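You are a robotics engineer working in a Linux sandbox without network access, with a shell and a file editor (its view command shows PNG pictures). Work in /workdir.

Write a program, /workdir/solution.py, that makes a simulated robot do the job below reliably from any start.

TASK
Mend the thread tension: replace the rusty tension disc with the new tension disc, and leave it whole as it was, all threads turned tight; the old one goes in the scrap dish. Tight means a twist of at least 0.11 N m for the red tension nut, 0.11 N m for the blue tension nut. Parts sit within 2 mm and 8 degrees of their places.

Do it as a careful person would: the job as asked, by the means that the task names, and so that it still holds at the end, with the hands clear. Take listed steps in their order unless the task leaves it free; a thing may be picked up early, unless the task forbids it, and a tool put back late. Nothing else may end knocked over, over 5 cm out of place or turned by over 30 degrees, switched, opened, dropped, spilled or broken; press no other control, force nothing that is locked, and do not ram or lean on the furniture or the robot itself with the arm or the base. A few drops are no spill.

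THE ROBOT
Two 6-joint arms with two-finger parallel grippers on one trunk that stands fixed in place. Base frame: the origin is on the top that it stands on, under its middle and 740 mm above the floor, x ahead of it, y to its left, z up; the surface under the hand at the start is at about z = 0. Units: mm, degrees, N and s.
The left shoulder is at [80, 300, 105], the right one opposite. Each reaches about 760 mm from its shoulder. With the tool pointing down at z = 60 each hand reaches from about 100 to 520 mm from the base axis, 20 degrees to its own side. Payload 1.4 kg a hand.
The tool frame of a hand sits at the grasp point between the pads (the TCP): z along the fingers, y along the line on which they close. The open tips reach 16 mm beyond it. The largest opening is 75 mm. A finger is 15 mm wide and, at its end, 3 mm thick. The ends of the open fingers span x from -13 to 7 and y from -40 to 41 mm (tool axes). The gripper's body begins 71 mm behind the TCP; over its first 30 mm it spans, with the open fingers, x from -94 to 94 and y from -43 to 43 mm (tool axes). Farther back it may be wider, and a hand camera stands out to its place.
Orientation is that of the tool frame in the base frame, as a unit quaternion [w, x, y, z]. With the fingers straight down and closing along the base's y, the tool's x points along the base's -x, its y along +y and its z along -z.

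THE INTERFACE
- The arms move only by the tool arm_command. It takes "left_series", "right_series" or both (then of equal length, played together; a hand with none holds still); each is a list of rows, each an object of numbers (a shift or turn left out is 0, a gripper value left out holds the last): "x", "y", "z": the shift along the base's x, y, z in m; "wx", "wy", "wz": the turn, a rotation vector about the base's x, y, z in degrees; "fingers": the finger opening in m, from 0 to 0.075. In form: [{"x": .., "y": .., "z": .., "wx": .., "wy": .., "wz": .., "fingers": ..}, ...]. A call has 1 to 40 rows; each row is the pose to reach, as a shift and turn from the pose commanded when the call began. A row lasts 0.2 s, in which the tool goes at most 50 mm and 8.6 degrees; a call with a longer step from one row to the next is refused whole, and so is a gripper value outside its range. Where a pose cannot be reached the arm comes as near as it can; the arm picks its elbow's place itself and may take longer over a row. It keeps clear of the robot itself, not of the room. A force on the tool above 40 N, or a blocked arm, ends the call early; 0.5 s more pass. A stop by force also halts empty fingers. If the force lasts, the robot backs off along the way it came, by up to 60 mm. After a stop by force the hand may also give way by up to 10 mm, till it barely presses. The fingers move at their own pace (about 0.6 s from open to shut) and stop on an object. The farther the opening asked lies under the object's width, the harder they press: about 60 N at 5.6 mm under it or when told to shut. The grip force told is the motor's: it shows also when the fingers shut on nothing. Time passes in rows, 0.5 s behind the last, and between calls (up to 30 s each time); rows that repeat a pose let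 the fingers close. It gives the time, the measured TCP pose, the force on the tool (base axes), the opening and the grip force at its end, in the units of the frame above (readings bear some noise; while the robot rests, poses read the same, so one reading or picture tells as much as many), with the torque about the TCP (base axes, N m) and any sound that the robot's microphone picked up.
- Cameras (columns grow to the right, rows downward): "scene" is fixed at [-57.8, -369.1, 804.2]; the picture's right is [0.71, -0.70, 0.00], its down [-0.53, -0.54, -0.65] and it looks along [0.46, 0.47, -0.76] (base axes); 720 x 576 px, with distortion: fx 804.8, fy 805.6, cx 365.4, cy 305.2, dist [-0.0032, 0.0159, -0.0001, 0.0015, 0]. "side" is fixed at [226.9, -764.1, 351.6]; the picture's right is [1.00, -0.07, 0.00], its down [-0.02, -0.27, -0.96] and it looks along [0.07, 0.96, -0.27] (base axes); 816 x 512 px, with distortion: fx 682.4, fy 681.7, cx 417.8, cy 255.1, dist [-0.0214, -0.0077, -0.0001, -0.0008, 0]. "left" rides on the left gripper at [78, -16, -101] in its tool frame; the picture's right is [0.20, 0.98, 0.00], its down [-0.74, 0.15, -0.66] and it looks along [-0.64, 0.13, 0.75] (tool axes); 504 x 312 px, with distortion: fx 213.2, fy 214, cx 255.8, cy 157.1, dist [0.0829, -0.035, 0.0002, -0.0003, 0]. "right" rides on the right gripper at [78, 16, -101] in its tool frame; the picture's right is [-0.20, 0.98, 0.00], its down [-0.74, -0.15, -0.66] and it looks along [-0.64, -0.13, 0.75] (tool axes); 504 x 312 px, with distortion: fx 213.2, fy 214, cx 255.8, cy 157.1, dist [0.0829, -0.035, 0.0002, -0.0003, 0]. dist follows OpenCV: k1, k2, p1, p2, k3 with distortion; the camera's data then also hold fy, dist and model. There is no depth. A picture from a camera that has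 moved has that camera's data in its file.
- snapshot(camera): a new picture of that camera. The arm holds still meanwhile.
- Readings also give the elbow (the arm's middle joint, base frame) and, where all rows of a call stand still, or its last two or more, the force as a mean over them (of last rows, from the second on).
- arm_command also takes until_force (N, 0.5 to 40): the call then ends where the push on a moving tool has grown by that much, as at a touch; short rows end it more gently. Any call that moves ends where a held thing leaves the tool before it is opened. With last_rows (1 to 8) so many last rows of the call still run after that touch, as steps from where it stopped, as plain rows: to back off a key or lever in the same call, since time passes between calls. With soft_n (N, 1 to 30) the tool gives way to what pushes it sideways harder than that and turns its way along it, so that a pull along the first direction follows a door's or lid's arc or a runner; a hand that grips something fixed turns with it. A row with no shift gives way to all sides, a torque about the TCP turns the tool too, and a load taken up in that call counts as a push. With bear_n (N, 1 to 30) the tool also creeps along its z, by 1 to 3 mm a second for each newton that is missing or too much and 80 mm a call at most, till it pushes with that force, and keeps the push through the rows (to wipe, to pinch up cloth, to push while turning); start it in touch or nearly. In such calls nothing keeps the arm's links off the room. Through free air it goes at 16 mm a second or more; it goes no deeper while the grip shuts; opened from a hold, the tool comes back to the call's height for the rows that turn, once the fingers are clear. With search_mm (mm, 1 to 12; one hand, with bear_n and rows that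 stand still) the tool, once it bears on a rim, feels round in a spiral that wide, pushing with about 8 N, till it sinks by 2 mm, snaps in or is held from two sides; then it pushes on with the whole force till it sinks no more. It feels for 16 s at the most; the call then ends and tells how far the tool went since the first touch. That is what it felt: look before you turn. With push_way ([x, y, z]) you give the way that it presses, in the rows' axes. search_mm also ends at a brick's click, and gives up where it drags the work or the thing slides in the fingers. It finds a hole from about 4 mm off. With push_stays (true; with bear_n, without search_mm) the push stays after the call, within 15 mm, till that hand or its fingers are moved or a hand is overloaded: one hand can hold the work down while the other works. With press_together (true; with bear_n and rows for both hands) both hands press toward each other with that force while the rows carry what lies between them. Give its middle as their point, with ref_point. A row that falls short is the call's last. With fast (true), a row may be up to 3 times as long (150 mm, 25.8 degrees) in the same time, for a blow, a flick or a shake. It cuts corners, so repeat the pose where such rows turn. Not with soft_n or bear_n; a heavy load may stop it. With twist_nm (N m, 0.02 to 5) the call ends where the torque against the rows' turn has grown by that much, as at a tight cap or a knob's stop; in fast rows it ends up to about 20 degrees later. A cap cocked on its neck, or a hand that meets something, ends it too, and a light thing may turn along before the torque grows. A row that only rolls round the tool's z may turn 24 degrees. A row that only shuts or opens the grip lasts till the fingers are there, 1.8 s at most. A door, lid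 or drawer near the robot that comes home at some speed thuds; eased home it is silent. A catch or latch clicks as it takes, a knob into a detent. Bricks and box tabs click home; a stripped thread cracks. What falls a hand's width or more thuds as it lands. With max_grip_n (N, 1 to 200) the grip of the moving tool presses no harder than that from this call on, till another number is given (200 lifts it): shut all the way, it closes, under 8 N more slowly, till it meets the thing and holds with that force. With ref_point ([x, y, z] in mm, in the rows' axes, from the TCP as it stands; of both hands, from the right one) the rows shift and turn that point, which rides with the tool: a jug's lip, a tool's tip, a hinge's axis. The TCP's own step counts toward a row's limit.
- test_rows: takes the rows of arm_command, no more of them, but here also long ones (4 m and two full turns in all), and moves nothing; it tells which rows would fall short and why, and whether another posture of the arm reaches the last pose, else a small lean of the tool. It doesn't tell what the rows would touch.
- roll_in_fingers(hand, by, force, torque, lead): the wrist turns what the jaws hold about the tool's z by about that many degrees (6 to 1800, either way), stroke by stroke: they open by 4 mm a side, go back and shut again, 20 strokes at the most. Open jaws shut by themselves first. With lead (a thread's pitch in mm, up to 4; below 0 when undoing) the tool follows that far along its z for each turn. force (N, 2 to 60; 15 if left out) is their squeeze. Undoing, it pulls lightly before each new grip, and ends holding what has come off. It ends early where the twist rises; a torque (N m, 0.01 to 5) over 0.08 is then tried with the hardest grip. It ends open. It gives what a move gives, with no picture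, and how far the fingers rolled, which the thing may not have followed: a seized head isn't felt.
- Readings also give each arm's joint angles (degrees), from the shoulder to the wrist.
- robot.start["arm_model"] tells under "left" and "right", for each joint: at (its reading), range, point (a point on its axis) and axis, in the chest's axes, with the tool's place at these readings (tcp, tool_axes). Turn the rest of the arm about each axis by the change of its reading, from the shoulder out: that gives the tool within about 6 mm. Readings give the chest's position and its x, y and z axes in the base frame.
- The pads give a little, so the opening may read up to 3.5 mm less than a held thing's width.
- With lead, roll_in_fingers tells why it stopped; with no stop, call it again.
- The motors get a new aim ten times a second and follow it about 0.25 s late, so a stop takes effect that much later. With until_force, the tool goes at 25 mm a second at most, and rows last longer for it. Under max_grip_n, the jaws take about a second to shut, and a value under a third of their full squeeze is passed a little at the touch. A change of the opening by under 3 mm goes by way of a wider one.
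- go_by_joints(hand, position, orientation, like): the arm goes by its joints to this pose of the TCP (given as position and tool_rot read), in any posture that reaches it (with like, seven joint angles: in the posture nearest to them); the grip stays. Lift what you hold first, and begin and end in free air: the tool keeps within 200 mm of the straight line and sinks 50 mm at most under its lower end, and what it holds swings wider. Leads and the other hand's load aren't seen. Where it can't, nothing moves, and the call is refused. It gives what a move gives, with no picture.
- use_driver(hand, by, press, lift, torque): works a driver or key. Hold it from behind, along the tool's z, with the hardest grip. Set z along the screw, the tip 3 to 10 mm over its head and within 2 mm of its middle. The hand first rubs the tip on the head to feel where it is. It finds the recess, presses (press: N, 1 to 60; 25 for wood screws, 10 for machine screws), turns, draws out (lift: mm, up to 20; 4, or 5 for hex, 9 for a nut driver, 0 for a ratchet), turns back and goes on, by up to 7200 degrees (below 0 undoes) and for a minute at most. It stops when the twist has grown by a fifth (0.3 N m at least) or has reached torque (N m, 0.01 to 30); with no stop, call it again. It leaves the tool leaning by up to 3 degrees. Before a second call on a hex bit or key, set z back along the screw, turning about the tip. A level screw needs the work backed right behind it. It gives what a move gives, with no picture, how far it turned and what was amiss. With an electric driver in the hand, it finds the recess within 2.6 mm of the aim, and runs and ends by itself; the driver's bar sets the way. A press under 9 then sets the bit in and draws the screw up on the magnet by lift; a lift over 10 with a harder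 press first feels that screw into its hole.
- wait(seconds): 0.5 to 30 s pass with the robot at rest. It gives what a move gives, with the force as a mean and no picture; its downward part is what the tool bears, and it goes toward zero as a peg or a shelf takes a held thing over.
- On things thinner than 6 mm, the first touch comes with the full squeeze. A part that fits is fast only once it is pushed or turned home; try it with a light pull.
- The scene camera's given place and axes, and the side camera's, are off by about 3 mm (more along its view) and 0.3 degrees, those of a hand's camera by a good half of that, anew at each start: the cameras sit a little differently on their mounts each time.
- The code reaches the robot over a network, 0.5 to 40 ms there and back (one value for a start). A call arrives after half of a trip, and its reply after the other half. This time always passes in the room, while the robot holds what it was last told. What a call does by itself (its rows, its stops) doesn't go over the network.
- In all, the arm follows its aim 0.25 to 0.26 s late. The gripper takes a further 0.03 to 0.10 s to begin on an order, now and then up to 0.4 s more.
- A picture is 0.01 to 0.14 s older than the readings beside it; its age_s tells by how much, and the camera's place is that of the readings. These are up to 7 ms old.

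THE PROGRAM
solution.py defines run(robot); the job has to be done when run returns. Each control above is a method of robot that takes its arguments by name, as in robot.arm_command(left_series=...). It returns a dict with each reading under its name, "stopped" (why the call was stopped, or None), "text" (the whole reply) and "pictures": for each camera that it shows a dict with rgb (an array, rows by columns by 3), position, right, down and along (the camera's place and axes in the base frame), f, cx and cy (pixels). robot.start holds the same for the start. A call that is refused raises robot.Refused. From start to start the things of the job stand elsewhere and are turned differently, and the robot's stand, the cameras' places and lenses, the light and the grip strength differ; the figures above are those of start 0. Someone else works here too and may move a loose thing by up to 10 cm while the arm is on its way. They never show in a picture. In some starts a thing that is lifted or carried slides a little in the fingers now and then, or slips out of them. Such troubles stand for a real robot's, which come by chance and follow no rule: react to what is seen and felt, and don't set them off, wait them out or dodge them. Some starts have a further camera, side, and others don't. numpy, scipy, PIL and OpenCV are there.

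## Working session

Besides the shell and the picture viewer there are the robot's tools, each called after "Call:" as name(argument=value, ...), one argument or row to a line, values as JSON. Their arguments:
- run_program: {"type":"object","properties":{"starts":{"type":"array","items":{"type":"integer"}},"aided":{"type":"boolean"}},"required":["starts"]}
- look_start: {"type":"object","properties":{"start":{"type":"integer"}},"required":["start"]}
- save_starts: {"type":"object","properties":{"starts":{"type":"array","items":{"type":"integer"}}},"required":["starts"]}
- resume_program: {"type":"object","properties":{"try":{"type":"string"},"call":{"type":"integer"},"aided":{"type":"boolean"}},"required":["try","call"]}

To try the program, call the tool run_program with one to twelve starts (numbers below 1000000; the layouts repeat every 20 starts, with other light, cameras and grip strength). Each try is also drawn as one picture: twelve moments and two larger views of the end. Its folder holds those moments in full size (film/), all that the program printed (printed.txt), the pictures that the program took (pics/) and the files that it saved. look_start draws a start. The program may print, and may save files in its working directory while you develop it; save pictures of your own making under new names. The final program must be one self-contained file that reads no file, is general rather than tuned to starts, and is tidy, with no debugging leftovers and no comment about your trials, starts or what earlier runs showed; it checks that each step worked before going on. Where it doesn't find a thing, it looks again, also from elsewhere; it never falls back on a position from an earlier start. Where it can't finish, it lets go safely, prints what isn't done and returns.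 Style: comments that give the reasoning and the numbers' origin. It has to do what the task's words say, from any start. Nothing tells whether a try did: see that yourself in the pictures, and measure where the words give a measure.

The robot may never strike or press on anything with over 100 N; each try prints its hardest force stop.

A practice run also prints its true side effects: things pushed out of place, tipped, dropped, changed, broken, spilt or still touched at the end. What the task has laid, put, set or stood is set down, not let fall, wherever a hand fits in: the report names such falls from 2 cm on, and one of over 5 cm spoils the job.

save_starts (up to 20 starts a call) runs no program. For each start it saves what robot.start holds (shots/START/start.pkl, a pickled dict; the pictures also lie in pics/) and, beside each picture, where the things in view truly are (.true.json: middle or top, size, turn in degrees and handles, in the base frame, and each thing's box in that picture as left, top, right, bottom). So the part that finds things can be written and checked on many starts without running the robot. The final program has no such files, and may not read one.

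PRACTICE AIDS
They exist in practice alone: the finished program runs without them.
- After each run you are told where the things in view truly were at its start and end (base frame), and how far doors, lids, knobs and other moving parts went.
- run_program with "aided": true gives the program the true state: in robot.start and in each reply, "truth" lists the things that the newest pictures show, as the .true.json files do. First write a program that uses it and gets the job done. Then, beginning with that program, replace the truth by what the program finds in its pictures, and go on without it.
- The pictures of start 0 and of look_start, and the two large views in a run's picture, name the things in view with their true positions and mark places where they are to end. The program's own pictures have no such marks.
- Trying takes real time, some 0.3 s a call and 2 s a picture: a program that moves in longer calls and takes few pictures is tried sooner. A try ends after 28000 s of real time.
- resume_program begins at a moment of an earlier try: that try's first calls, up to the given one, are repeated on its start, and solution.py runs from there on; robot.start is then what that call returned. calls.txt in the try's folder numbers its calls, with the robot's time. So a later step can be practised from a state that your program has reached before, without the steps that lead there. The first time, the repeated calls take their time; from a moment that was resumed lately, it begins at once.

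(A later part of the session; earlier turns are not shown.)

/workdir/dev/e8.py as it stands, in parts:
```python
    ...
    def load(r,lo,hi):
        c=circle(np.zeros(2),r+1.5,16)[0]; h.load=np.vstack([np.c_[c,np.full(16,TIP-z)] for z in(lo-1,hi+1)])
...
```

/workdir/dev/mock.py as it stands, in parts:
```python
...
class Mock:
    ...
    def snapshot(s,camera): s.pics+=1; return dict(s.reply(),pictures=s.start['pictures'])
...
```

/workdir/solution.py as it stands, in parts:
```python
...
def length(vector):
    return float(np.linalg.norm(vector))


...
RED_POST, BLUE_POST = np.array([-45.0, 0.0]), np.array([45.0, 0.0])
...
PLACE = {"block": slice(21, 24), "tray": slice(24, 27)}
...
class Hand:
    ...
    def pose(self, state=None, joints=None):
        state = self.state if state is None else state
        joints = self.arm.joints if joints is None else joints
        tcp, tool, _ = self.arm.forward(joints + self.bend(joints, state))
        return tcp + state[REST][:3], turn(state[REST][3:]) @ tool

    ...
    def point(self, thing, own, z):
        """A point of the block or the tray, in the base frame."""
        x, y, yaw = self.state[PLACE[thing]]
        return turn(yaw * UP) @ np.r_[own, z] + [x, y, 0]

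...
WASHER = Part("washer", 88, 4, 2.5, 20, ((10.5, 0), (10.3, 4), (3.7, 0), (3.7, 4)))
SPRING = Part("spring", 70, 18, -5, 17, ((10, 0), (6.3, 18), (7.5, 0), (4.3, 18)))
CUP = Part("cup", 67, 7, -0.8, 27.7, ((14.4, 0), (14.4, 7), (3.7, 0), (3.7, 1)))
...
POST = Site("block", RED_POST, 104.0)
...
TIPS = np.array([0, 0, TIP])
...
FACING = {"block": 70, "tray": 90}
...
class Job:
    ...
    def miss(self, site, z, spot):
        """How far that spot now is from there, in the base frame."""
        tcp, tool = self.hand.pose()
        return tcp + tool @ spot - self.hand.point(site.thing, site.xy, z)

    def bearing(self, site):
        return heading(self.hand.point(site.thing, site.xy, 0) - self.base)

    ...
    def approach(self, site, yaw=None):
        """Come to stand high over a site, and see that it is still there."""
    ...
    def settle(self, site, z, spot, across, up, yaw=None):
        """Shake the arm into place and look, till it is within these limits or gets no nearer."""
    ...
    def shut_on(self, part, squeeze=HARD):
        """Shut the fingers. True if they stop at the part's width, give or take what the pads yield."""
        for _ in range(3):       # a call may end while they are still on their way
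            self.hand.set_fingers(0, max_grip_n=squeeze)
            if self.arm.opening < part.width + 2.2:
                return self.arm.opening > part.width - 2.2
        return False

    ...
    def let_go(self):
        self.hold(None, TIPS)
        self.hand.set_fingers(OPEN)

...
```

```bash
cd /workdir && cat src/d_hand.py; cat dev/trace_spring.py; cat dev/final.sh
```

```text
# ---------------------------------------------------------------- the hand, where it truly is

# The left camera on its mount, in the tool frame (task sheet, to more digits from the pictures' data).
MOUNT_PLACE = np.array([77.73, -16.25, -101.82])
MOUNT_AXES = turn([-34.340, -27.958, 74.724])

# The filter's state: what the joints' readings are off by, how three joints sag under the arm's
# weight, a shift and turn of the tool that these do not explain, the camera's seat on its mount,
# and x, y and yaw of the block and of the tray.
OFFSET, SAG, REST, SEAT = slice(0, 6), slice(6, 9), slice(9, 15), slice(15, 21)
PLACE = {"block": slice(21, 24), "tray": slice(24, 27)}
REST_SPREAD = np.array([0.7] * 3 + [0.25] * 3)      # mm, degrees: left over when many views are fitted
SPREAD = np.r_[2, 1.5, 1.5, 3, 3, 2, [0.7] * 3, REST_SPREAD, [1.5] * 3, [0.15] * 3, [30, 30, 15] * 2]
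SLABS = (("block", (100, 50), 22), ("block", (88, 38), 28), ("tray", (122, 67), TRAY_FLOOR))      # half sizes, top
EDGE_NOISE = 0.45            # pixels: three times an edge's scatter, as neighbours err alike


class Hand:
    """The left hand. A Kalman filter over its pictures tells where it and the things truly are."""

    def __init__(self, robot):
        self.robot, self.arm = robot, Arm(robot, "left")
        self.state = np.zeros(len(SPREAD))
        self.state[SAG] = -0.8, -0.3, -0.3
        self.covariance = np.diag(SPREAD ** 2)
        self.last_view = self.arm.joints
        self.known = set()           # things whose place the state holds
        self.red_nut_on = True
        self.taken = {}              # peg: height of what lies on it
        self.load = None             # corners of the held part, in the tool frame

    # -- poses

    def bend(self, joints, state):
        """True minus read joint angles. A joint's share in lifting the TCP stands for its load."""
        bend = state[OFFSET].copy()
        bend[1:4] += state[SAG] * self.arm.forward(joints)[2][2, 1:4] / 5
        return bend

    def pose(self, state=None, joints=None):
        state = self.state if state is None else state
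        joints = self.arm.joints if joints is None else joints
        tcp, tool, _ = self.arm.forward(joints + self.bend(joints, state))
        return tcp + state[REST][:3], turn(state[REST][3:]) @ tool

    def joints_for(self, tcp, tool, near=None):
        """Read joint angles for a true pose. Where the wrist would come within 3 degrees of its
        end, or the elbow would straighten, the tool leans outward about the fingertips instead."""
        near = self.arm.aim if near is None else near
        rest = self.state[REST]
        tips = tcp + TIP * tool[:, 2] - rest[:3]
        outward = np.cross(tips - self.arm.points[0], UP)
        for lean in np.r_[0:12:0.5, 12:70:2]:
            leaning = turn(lean * outward / length(outward)) @ turn(-rest[3:]) @ tool
            joints = self.arm.inverse(tips - TIP * leaning[:, 2], leaning, near)
            if joints is not None:
                joints = joints - self.bend(joints - self.bend(joints, self.state), self.state)
                margin = np.minimum(joints - self.arm.limits[:, 0], self.arm.limits[:, 1] - joints)
                if margin.min() > 3 and margin[2] > 20:
                    return joints
        raise Trouble("a place is out of the arm's reach")

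    def mount(self, state=None):
        seat = (self.state if state is None else state)[SEAT]
        return MOUNT_PLACE + seat[:3], MOUNT_AXES @ turn(seat[3:])

    def camera(self, frame=None, state=None):
        """The camera's place and axes: in the base frame, a thing's, or that of the "fingers"."""
        state = self.state if state is None else state
        eye, axes = self.mount(state)
        if frame == "fingers":
            return eye, axes
        tcp, tool = self.pose(state)
        eye, axes = tcp + tool @ eye, tool @ axes
        if frame is None:
            return eye, axes
        x, y, yaw = state[PLACE[frame]]
        back = turn(-yaw * UP)
        return back @ (eye - [x, y, 0]), back @ axes

    def point(self, thing, own, z):
        """A point of the block or the tray, in the base frame."""
        x, y, yaw = self.state[PLACE[thing]]
        return turn(yaw * UP) @ np.r_[own, z] + [x, y, 0]

    def from_thing(self, thing, camera):
        """A camera given in the frame of the block or the tray, in the base frame."""
        eye, axes = camera
        return self.point(thing, eye[:2], eye[2]), turn(self.state[PLACE[thing]][2] * UP) @ axes

    def within(self, thing, points):
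        """Points of the base frame, as x and y on the block or the tray."""
        x, y, yaw = self.state[PLACE[thing]]
        return (points[..., :2] - [x, y]) @ turn(yaw * UP)[:2, :2]

    def floor(self, points):
        """Height of the block, the tray or the table under points of the base frame."""
        return np.max([top * (np.abs(self.within(thing, points)) < half).all(-1) for thing, half, top in SLABS], 0)

    # -- looking

    def snap(self):
        picture = Picture(self.robot.snapshot(camera="left")["pictures"]["left"])
        eye, axes = self.mount()
        for hull in finger_hulls(self.arm.opening) + ([] if self.load is None else [self.load]):
            picture.cover((hull - eye) @ axes)
        # The unexplained rest is new after some 25 degrees of travel, and a little so at every view.
        keep = 0.96 * np.exp(-length(self.arm.joints - self.last_view) / 25)
        self.last_view = self.arm.joints
        self.state[REST] *= keep
        self.covariance[REST] *= keep
        self.covariance[:, REST] *= keep
        self.covariance[REST, REST] += np.diag((1 - keep ** 2) * REST_SPREAD ** 2)
        for place in PLACE.values():         # neither block nor tray is fixed to the table
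            self.covariance[place, place] += 0.1 ** 2 * np.eye(3)
        return picture

    def view(self):
        """Take a picture and follow whatever shows in it. Gives it with its camera."""
        picture = self.snap()
        for thing in sorted(self.known):
            self.track(picture, thing)
        return picture, self.camera()

    def outlines(self, thing, eye):
        if thing == "fingers":
            return finger_outlines(self.arm.opening)
        return block_outlines(eye, self.red_nut_on) if thing == "block" else tray_outlines(eye, self.taken)

    def fit(self, picture, thing, prior, covariance, reaches):
        """Pull a thing's outlines onto the picture's edges.

        Gives the share of its visible points that then lie on an edge, those
        points, and the new state and covariance.
        """
        state, size = prior.copy(), len(prior)
        certainty = np.linalg.inv(covariance)
        for reach in reaches:
            eye, axes = self.camera(thing, state)
            moved = [self.camera(thing, state + step) for step in 0.01 * np.eye(size)]
            camera_by_state = np.array([np.r_[(e - eye) @ axes, np.radians(turn_of(axes.T @ a))]
                                        for e, a in moved]).T / 0.01
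            outlines = self.outlines(thing, eye)
            seen, edges, normals, steps = picture.edges(outlines, (eye, axes), reach, thing != "fingers")
            found = steps > 0
            if found.sum() < 25:
                return 0.0, outlines.points[:0], prior, covariance
            points, normals = (outlines.points[found] - eye) @ axes, normals[found]
            pixels = picture.pixels(points)
            gaps = ((edges[found] - pixels) * normals).sum(1)
            slope = np.stack([((picture.pixels(points + step) - pixels) * normals).sum(1) / 0.01
                              for step in 0.01 * np.eye(3)], 1)
            # Blur fattens or thins each kind of outline by some 0.2 pixels: one more unknown each.
            kinds = outlines.kinds[found][:, None] == np.unique(outlines.kinds[found])
            design = np.c_[np.c_[-slope, np.cross(slope, points)] @ camera_by_state, kinds]
            pull = np.r_[certainty @ (prior - state), np.zeros(kinds.shape[1])]
            left = gaps
            for scale in reach / np.array([2, 4, 6, 8]) + 0.1:       # stray edges count ever less
                weights = np.minimum(steps[found] / 20, 1) ** 2 / (1 + (left / scale) ** 2) / EDGE_NOISE ** 2
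                normal = design.T @ (design * weights[:, None])
                normal[:size, :size] += certainty
                normal[size:, size:] += np.eye(kinds.shape[1]) / 0.2 ** 2
                change = np.linalg.solve(normal, design.T @ (weights * gaps) + pull)
                left = gaps - design @ change
            state = state + change[:size]
        found[found] = np.abs(left) < 0.8
        # A thing shifted along its sides still fits there, so each kind of outline must fit in part.
        shares = [2 * found[own].mean() for own in seen & (outlines.kinds == np.unique(outlines.kinds)[:, None])
                  if own.sum() > 20]
        return min(shares + [found[seen].mean()]), outlines.points[found], state, np.linalg.inv(normal)[:size, :size]

    def track(self, picture, thing):
        """Update the state from a thing that is about where it was. False if it is not."""
        covariance = self.covariance.copy()
        for sigmas in (5, 10):
            share, points, state, after = self.fit(picture, thing, self.state, covariance, (7, 4, 2, 2))
            if share < 0.62 or len(points) < 35:         # a true fit has a share of 0.8 or more
                return False
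            change = state - self.state
            if change @ np.linalg.solve(covariance, change) < sigmas ** 2:
                self.state, self.covariance = state, after
                return True
            if thing in PLACE:                           # the arm's errors do not explain it: it was nudged
                covariance[PLACE[thing], PLACE[thing]] += np.diag([5, 5, 2]) ** 2
        return False

    def recognise(self, picture, thing):
        """Find a thing anywhere in the picture."""
        place = PLACE[thing]
        covariance = self.covariance.copy()
        covariance[place], covariance[:, place] = 0, 0
        covariance[place, place] = np.diag(SPREAD[place] ** 2)
        for guess in (guess_block if thing == "block" else guess_tray)(picture, self.camera()):
            prior = self.state.copy()
            prior[place] = guess
            share, points, state, after = self.fit(picture, thing, prior, covariance, (12, 10, 8, 6, 4, 3, 2, 2))
            # The tray's corners are all alike: it takes more than its width along a side, or both sides.
            if share > 0.72 and len(points) > 90 and (thing == "block" or any(np.ptp(points[:, :2], axis=0) > [150, 139])):
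                self.state, self.covariance = state, after
                self.known.add(thing)
                return True
        return False

    # -- moving

    def line(self, tcp, tool, step):
        """Joint angles along the way to a pose, at most step mm and 7 degrees a row. The way
        curves round the arm's base, as a straight one might bring the camera too near it."""
        origin, origin_tool = self.pose(joints=self.arm.aim)
        base = self.arm.points[0]
        sweep = (heading(tcp - base) - heading(origin - base) + 180) % 360 - 180
        back = turn(-sweep * UP)
        shift, swing = back @ (tcp - base) + base - origin, turn_of(back @ tool @ origin_tool.T)
        arc = np.radians(sweep) * max(length((end - base)[:2]) for end in (origin, tcp))
        count = int(max(np.hypot(length(shift), arc) / step, length(swing + sweep * UP) / 7)) + 1
        path = [self.arm.aim]
        for share in np.arange(1, count + 1) / count:
            about = turn(share * sweep * UP)
            path.append(self.joints_for(base + about @ (origin + share * shift - base),
                                        about @ turn(share * swing) @ origin_tool, path[-1]))
        return path[1:]

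    def go(self, tcp, tool, step=30, **options):
        return self.arm.play(self.line(tcp, tool, step), **options)

    def roll(self, tcp, yaw, step=18, **options):
        """Turn the upright tool about itself to this yaw."""
        origin, tool = self.pose(joints=self.arm.aim)
        middle = heading(origin - self.arm.points[0])
        first = middle + (heading(-tool[:, 0]) - middle + 180) % 360 - 180
        count = int(abs(yaw - first) / step) + 1
        path = [self.arm.aim]
        for share in np.arange(1, count + 1) / count:
            path.append(self.joints_for(origin + share * (tcp - origin), upright(first + share * (yaw - first)), path[-1]))
        return self.arm.play(path[1:], fast=step > 8, **options)

    def set_fingers(self, opening, **options):
        self.arm.play([self.arm.aim], opening=opening, free=False, **options)



# ---- development only
np.set_printoptions(precision=1, suppress=True)
def _where(s, tag):
    T = s.robot.snapshot(camera="left").get("truth") or []
    p = s.hand.point("block", RED_POST, 0)[:2]
    sp = [t for t in T if t["name"].startswith("cone") and length(np.array(t["centre"][:2]) - p) < 25]
    m = s.hand.pose()[1].T @ s.miss(POST, 77, TIPS)
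    print(tag, sp and (sp[0]["centre"][:2], sp[0]["tilt"]), "miss", m[:2] if length(m) < 9 else "", "open", s.arm.opening)
def centre_spring(s):
    _where(s, "released")
    for roll in (-90, 0):
        yaw = s.hand.state[PLACE["block"]][2] + FACING["block"] + roll
        s.approach(POST, yaw)
        s.settle(POST, CUP.foot + CUP.height + 3, TIPS, 0.55, 1, yaw)
        _where(s, " settled %d" % roll)
        s.hand.set_fingers(0, max_grip_n=10)
        _where(s, " shut")
        s.let_go()
        _where(s, " open")
Job.centre_spring = centre_spring
_put = Job.put_on_post
def put(s):
    part = s.part
    _put(s)
    if part is WASHER: _where(s, "washer on")
Job.put_on_post = put
_screw, _regrip = Job.screw_on, Job.tighten
def tighten(s, site):
    if site is POST: _where(s, "before tighten")
    r = _regrip(s, site)
    if site is POST: _where(s, "after tighten")
    return r
Job.tighten = tighten
Job.check_blue_nut = lambda s: None
#!/bin/sh
cd /workdir; cat src/[a-z]_*.py > solution.py; python3 -c "import ast;ast.parse(open('solution.py').read())"; python3 -m pyflakes solution.py 2>/dev/null; wc -l solution.py; date
```

View /workdir/runs/044_start259/film.png

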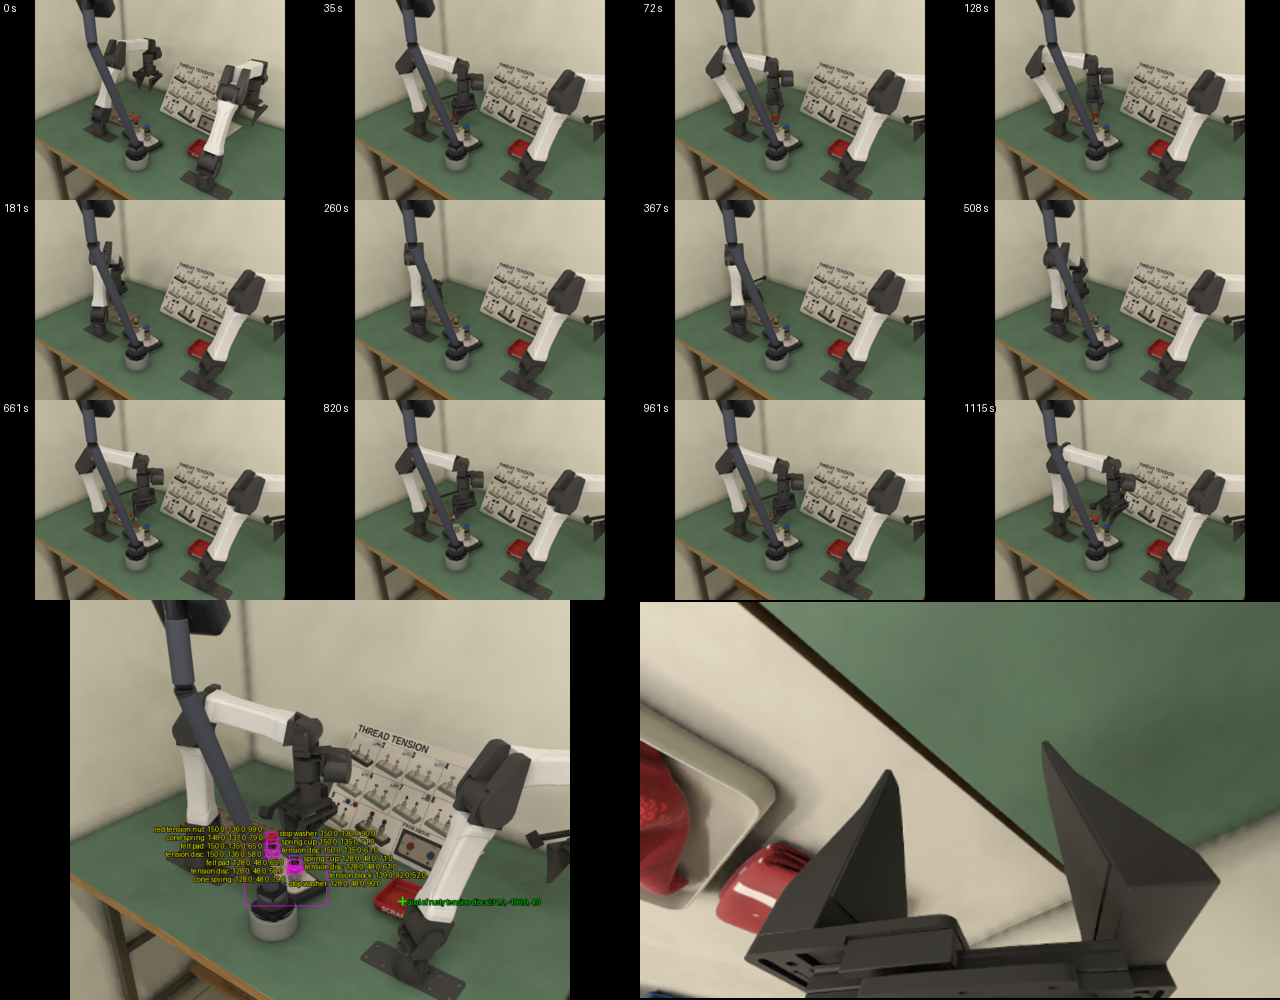

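```bash
cd /workdir && ls runs/044_start259/pics | head -5; ls runs/044_start259/pics | wc -l; sed -n 1,12p runs/044_start259/calls.txt | cut -c1-200; sed -n 288,346p src/e_job.py; cat src/c_arm.py
```

```text
000_left.json
000_left.png
000_right.json
000_right.png
000_scene.json
384
1 2.0 s arm_command
2 3.1 s arm_command
3 3.1 s snapshot
4 5.1 s arm_command
5 5.1 s snapshot
6 8.4 s arm_command
7 8.4 s snapshot
8 10.9 s arm_command
9 11.0 s snapshot
10 14.3 s arm_command
11 14.3 s snapshot
12 18.0 s arm_command
            far = length(middle - self.base[:2]) > 400
            yaw = heading(middle - self.base[:2]) + (100 if far else 0)
            tcp, tool = np.r_[middle, CLEAR + TIP + 12], upright(yaw)
            hand.roll(hand.pose(joints=self.arm.aim)[0], heading(hand.pose()[0] - self.base) + (100 if far else 0))
            self.arm.swing(hand.joints_for(tcp, tool))
            found = find_dish(hand.snap(), hand.camera())
            if not found:
                raise Trouble("the scrap dish is lost from sight")
            moved, middle = length(found[0] - middle), found[0]
            if moved < 25:
                break
        above = self.arm.aim
        low = hand.joints_for(np.r_[middle, DISH_FLOOR + TIP], tool)
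        lean = np.arccos(-hand.pose(joints=low)[1][2, 2])
        path = [above]
        for z in np.r_[np.linspace(CLEAR, 25, 7), np.linspace(20, DISH_FLOOR, 5)] + 17 * np.sin(lean):
            path.append(hand.joints_for(np.r_[middle, z + TIP], tool, path[-1]))
        self.arm.play(path[1:], free=False)
        self.let_go()
        self.arm.play(path[-3::-1])
        there = lies_in_dish(hand.snap(), hand.camera(), middle)
        self.arm.swing(hand.joints_for(*self.pose_at(POST, CLEAR + 12, TIPS, self.bearing(POST))))
        if not there:
            self.last_place = np.r_[middle, 10]
            raise Lost("it does not show in the dish")

    # -- the nuts

    def regrip_nut(self, site, z, yaw, squeeze):
        """Open, turn the hand back round the nut whose foot is at z, and shut it again."""
        self.hand.set_fingers(36)
        self.hand.roll(*self.axis(site, z, yaw))
        if not self.shut_on(NUT, squeeze):
            raise Lost("the fingers do not find the nut")

    def axis(self, site, z, yaw):
        return self.hand.point(site.thing, site.xy, z - NUT.below + TIP), self.bearing(site) + yaw

    def unscrew(self):
        """Undo the red nut, pulling lightly at each stroke, till it comes up with the hand."""
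        hand = self.hand
        self.approach(POST)
        self.settle(POST, NUT.foot - NUT.below, TIPS, 1.5, 1)
        for yaw in (STROKE, -STROKE):      # seen from both ends of a stroke, the wrist's errors show
            hand.roll(*self.axis(POST, NUT.foot, yaw))
            self.look("block")
        hand.red_nut_on = False
        ease = np.zeros(3)
        for stroke in range(16):
            z = min(NUT.foot + stroke * LEAD, POST.top - 6)
            self.regrip_nut(POST, z, -STROKE, 30)
            tcp, yaw = self.axis(POST, z + LEAD, STROKE)
            hand.roll(tcp + ease + 4 * UP, yaw, free=False)
            # Pulled sideways the nut binds on the post, so aim where the nut itself has put the hand.
            lag = hand.pose()[0] - tcp
            ease = lag * [1, 1, 0]
            if lag[2] > 1.2:
                hand.roll(tcp + ease + 10 * UP, yaw, shake=SHAKE, free=False)
                if (hand.pose()[0] - tcp)[2] > 4.5 and abs(self.arm.opening - NUT.width) < 2:

# ---------------------------------------------------------------- the arm, as its motors read it

# Half the width of each joint's friction band in degrees, from stepping it to and fro.
FRICTION = np.array([0.3, 0.7, 0.5, 0.45, 0.3, 0.4])
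# A dying shake, in friction bands, leaves every joint in the middle of its band.
SHAKE = (2.4, -2.1, 1.8, -1.5, 1.2, -0.9, 0.6, -0.3, 0)


class Arm:
    """Kinematics and rows of one arm."""

    def __init__(self, robot, side):
        self.robot, self.side = robot, side
        model = robot.start["arm_model"][side]
        self.real = [i for i, (low, high) in enumerate(model["range"]) if high > low]
        chest, axes = np.array(robot.start["chest position"]), np.array(robot.start["chest axes"])
        self.home = np.array(model["at"])[self.real]
        self.limits = np.array(model["range"])[self.real]
        self.points = np.array(model["point"])[self.real] @ axes + chest
        self.axes = np.array(model["axis"])[self.real] @ axes
        self.axes /= np.linalg.norm(self.axes, axis=1)[:, None]
        self.home_pose = (np.array(model["tcp"]) @ axes + chest,
                          Rotation.from_matrix(axes.T @ np.array(model["tool_axes"]).T).as_matrix())
        self.take(robot.start)
        self.aim = self.joints.copy()          # where the arm is meant to be
        self.command = self.joints.copy()      # what it is told, to get it there
        self.way = np.zeros(6)                 # which way each joint went last, -1 to 1
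        self.stops = []                        # (joints, way, command - joints) in free air
        self.in_step = True                    # whether the command is known
        self.empty_under = -1                  # an opening under this means that the load is gone

    def forward(self, joints):
        """TCP, tool axes, and the Jacobian (mm and degrees per degree)."""
        rotation, shift, points, axes = np.eye(3), np.zeros(3), [], []
        for point, axis, angle in zip(self.points, self.axes, joints - self.home):
            points.append(rotation @ point + shift)
            axes.append(rotation @ axis)
            step = turn(axis * angle)
            shift = shift + rotation @ (point - step @ point)
            rotation = rotation @ step
        tcp, axes = rotation @ self.home_pose[0] + shift, np.array(axes)
        jacobian = np.vstack([np.radians(np.cross(axes, tcp - np.array(points))).T, axes.T])
        return tcp, rotation @ self.home_pose[1], jacobian

    def inverse(self, tcp, tool, near):
        """Joint angles for a pose, or None if it is too far away."""
        joints = np.array(near, float)
        for _ in range(50):
            place, axes, jacobian = self.forward(joints)
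            error = np.r_[tcp - place, turn_of(tool @ axes.T)]
            if np.abs(error).max() < 0.005:
                return joints
            step = np.linalg.solve(jacobian.T @ jacobian + 1e-4 * np.eye(6), jacobian.T @ error)
            joints += step * min(1, 15 / np.abs(step).max())
        return None

    def take(self, reply):
        """Keep a reply's readings. The TCP reads finer than the joints, so they come from it."""
        self.reply = reply
        w, x, y, z = reply[self.side + "_tool_rot"]
        coarse = np.array(reply[self.side + "_joint angles"])[self.real]
        place, axes, jacobian = self.forward(coarse)
        error = np.r_[reply[self.side + "_position"] - place,
                      turn_of(Rotation.from_quat([x, y, z, w]).as_matrix() @ axes.T)]
        self.joints = coarse + np.linalg.solve(jacobian.T @ jacobian + 1e-3 * np.eye(6), jacobian.T @ error)
        self.opening = reply[self.side + "_opening"]
        self.grip = reply[self.side + "_finger_force"]
        self.force = np.array(reply[self.side + "_wrist_force"])

    def leads(self, postures, ways):
        """How far the command must lie beyond each posture: the sag, and the friction the way each
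        joint goes. Both change smoothly with posture, so they are regressed on the stops so far."""
        leads = ways * FRICTION
        if self.stops:
            at, went, lead = map(np.array, zip(*self.stops[-150:]))
            near = np.exp(-cdist(np.vstack([at, postures]), at, "sqeuclidean") / (2 * 50 ** 2))
            for joint in range(6):
                # Spreads in degrees: sag 0.5 + 0.6 by posture, friction 0.2 + 0.1, a stop's own 0.1 to 0.16.
                both = np.outer(np.r_[went[:, joint], ways[:, joint]], went[:, joint])
                kernel = 0.5 ** 2 + 0.6 ** 2 * near + both * (0.2 ** 2 + 0.1 ** 2 * near)
                scatter = np.diag((0.1 + 0.06 * np.abs(went[:, joint])) ** 2)
                leads[:, joint] += kernel[len(at):] @ np.linalg.solve(
                    kernel[:len(at)] + scatter, lead[:, joint] - went[:, joint] * FRICTION[joint])
        return leads

    def split(self, commands, scale):
        """Put in more rows where a step comes near a row's limits of 50 mm and 8.6 degrees."""
        rows = [self.command]
        for command in commands:
            (first, first_axes, _), (last, last_axes, _) = self.forward(rows[-1]), self.forward(command)
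            size = max(length(last - first) / 44, length(turn_of(last_axes @ first_axes.T)) / 7.8) / scale
            rows += list(np.linspace(rows[-1], command, int(size) + 2)[1:])
        return rows[1:]

    def play(self, path, opening=None, shake=(), free=True, **options):
        """Go through joint angles, one set a row, then shake. False if a call ended early.

        With free, the move ends in free air, so that where it ends tells about sag and friction.
        """
        ways = [self.way]
        for before, joints in zip([self.aim] + path, path):
            ways.append(np.clip(ways[-1] + 8 * (joints - before), -1, 1))
        postures = np.array(path + path[-1:] * len(shake))
        ways = np.array(ways[1:] + [np.zeros(6)] * len(shake))
        commands = postures + self.leads(postures, ways)
        commands[len(path):] += np.outer(shake, FRICTION)
        commands = self.split(commands, 3 if options.get("fast") else 1)
        for first in range(0, len(commands), 40):
            origin, origin_axes, _ = self.forward(self.command)
            rows = []
            for command in commands[first:first + 40]:
                tcp, axes, _ = self.forward(command)
                values = np.r_[(tcp - origin) / 1000, turn_of(axes @ origin_axes.T)]
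                rows.append(dict(zip(("x", "y", "z", "wx", "wy", "wz"), map(float, values))))
                if opening is not None:
                    rows[-1]["fingers"] = float(opening) / 1000
            self.take(self.robot.arm_command(**{self.side + "_series": rows}, **options))
            slipped = self.opening < self.empty_under
            if slipped or self.reply["stopped"] or any("out of reach" in key for key in self.reply):
                self.way, self.in_step = np.zeros(6), False
                self.reckon_command()
                if slipped:
                    raise Lost("a part has slipped out of the fingers")
                return False
            self.command = command
        self.aim, self.way = postures[-1], ways[-1]
        if free and self.in_step:
            self.stops.append((self.joints, self.way, self.command - self.joints))
        elif free:
            self.reckon_command()
            self.in_step = len(shake) > 0
        return True

    def reckon_command(self):
        """After a stop the robot has changed the command by itself: reckon it from the readings."""
        self.aim = self.joints.copy()
        self.command = self.aim + self.leads(self.aim[None], self.way[None])[0]

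    def swing(self, joints, **options):
        """Turn all joints evenly to these angles, 3 degrees a row (under 35 mm at full stretch)."""
        count = int(np.abs(joints - self.aim).max() / 3) + 1
        return self.play(list(np.linspace(self.aim, joints, count + 1)[1:]), **options)
```

```bash
cd /workdir && cat > dev/dishmont.py <<'E'
import sys,glob,json,numpy as np,cv2,os
run=sys.argv[1]
tiles=[]
for d in sorted(glob.glob('runs/%s_start*'%run)):
    fs=sorted(glob.glob(d+'/pics/*_left.json'))
    ys=[]
    for f in fs:
        j=json.load(open(f)); ys.append(j['position'][1])
    ys=np.array(ys)
    # the last picture of the stretch furthest to the right
    i=int(np.argmin(ys))
    while i+1<len(ys) and ys[i+1]<ys[i]+25: i+=1
    a=cv2.imread(fs[i][:-5]+'.png'); b=cv2.imread(fs[-1][:-5]+'.png')
    a=cv2.resize(a,None,fx=.8,fy=.8,interpolation=cv2.INTER_AREA)
    cv2.putText(a,d[-3:]+' '+os.path.basename(fs[i])[:3],(4,16),0,.55,(0,255,255),1)
    tiles.append(a)
while len(tiles)%4: tiles.append(tiles[0]*0)
cv2.imwrite('dev/dish_%s.png'%run,np.vstack([np.hstack(tiles[i:i+4]) for i in range(0,len(tiles),4)]))
E
python3 dev/dishmont.py 044
```

```text
(no output)
```

View /workdir/dev/dish_044.png

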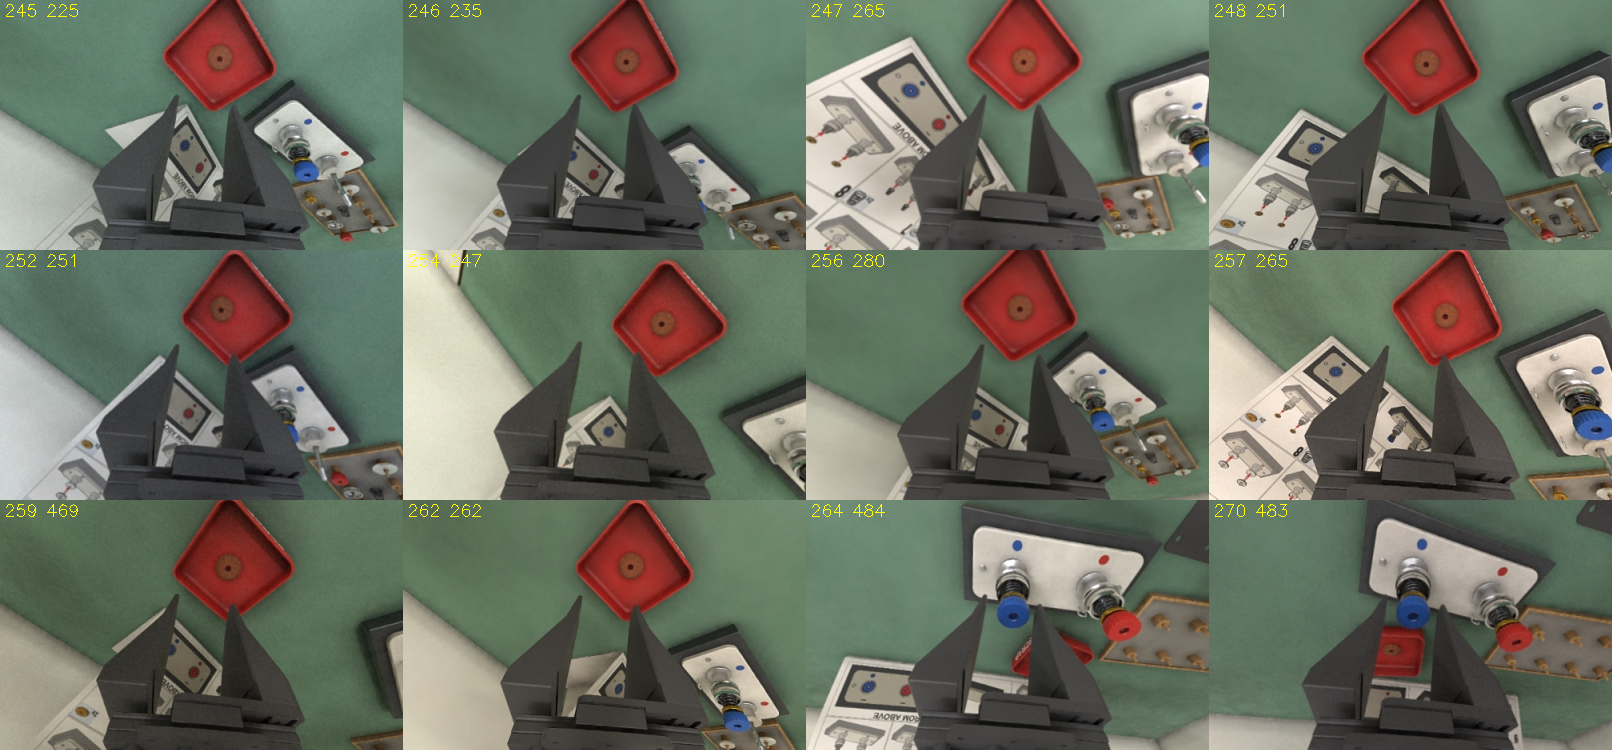

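```bash
cd /workdir && python3 - <<'E'
import glob,json,numpy as np,cv2
fs=sorted(glob.glob('runs/044_start264/pics/*_left.json'))
P=np.array([json.load(open(f))['position'] for f in fs])
n=len(fs); mid=range(int(n*.4),int(n*.62))
r=np.hypot(P[:,0]-80,P[:,1]-300)
idx=sorted(sorted(mid,key=lambda i:-r[i])[:3]); print([(fs[i][-13:],P[i].round()) for i in idx])
cv2.imwrite('dev/d264.png',np.hstack([cv2.imread(fs[i][:-5]+'.png') for i in idx]))
E
cat > dev/trace_spring2.py <<'E'


# ---- development only
np.set_printoptions(precision=1, suppress=True)
def _where(s, tag):
    T = s.robot.snapshot(camera="left").get("truth") or []
    p = s.hand.point("block", RED_POST, 0)[:2]
    near = [t for t in T if "centre" in t and length(np.array(t["centre"][:2]) - p) < 25]
    sp = [(t["name"][:4], t["centre"], t.get("tilt")) for t in near if t["name"].startswith(("cone", "stop", "spring", "red"))]
    m = s.hand.pose()[1].T @ s.miss(POST, 76, TIPS)
    print(tag, sp, "miss", m if length(m) < 9 else "", "open", s.arm.opening)
def centre_spring(s):
    print("post", s.hand.point("block", RED_POST, 0)[:2], "blockyaw", s.hand.state[PLACE["block"]][2], "bearing", s.bearing(POST))
    _where(s, "released")
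    for roll in (-90, 0):
        yaw = s.hand.state[PLACE["block"]][2] + FACING["block"] + roll
        s.approach(POST, yaw)
        s.settle(POST, CUP.foot + CUP.height + 2, TIPS, 0.55, 0.8, yaw)
        _where(s, " settled %d" % roll)
        s.shut_on(SPRING)
        _where(s, " shut")
        s.let_go()
        _where(s, " open")
Job.centre_spring = centre_spring
_put = Job.put_on_post
def put(s):
    part = s.part
    _put(s)
    if part is WASHER: _where(s, "washer on")
Job.put_on_post = put
_tight = Job.tighten
def tighten(s, site):
    if site is POST: _where(s, "before tighten")
    r = _tight(s, site)
    if site is POST: _where(s, "after tighten")
    return r
Job.tighten = tighten
Job.check_blue_nut = lambda s: None
E
cat src/[a-z]_*.py dev/trace_spring2.py > solution.py; ls shots | head -3; cat shots/0/pics/000_scene.true.json 2>/dev/null | head -c 1200
```

```text
[('237_left.json', array([184.,  92., 262.])), ('241_left.json', array([234., 181., 252.])), ('245_left.json', array([234., 185., 255.]))]
0
1
10
{"time_s": 0.0, "things": [{"name": "tension block", "centre": [340.0, 38.0, 52.0], "size": [200.0, 100.0, 104.0], "yaw": -90.0, "tilt": 0, "foot_top_z": [0.0, 104.0], "box": [281, 304, 455, 457]}, {"name": "felt pad", "centre": [341.0, 83.0, 54.0], "size": [29.0, 28.0, 4.0], "yaw": -90.0, "tilt": 0, "foot_top_z": [52.0, 56.0]}, {"name": "tension disc", "centre": [287.0, 213.0, 22.0], "size": [33.0, 31.0, 4.0], "yaw": -90.0, "tilt": 180, "foot_top_z": [20.0, 24.0], "box": [225, 305, 252, 326]}, {"name": "tension disc", "centre": [341.0, 83.0, 61.0], "size": [33.0, 31.0, 4.0], "yaw": -90.0, "tilt": 0, "foot_top_z": [59.0, 63.0], "box": [325, 324, 353, 340]}, {"name": "felt pad", "centre": [341.0, 83.0, 65.0], "size": [29.0, 28.0, 4.0], "yaw": -90.0, "tilt":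 0, "foot_top_z": [63.0, 67.0], "box": [328, 329, 352, 338]}, {"name": "spring cup", "centre": [341.0, 83.0, 70.0], "size": [30.0, 29.0, 7.0], "yaw": -90.0, "tilt": 0, "foot_top_z": [67.0, 74.0], "box": [326, 316, 352, 336]}, {"name": "cone spring", "centre": [341.0, 83.0, 79.0], "size": [21.0, 20.0, 18.0], "yaw": -90.0, "tilt": 0, "foot_top_z": [70.0, 88.0], "box": [330, 319, 348, 331]}, {"name": "stop washer", "centre": [341.0, 
```

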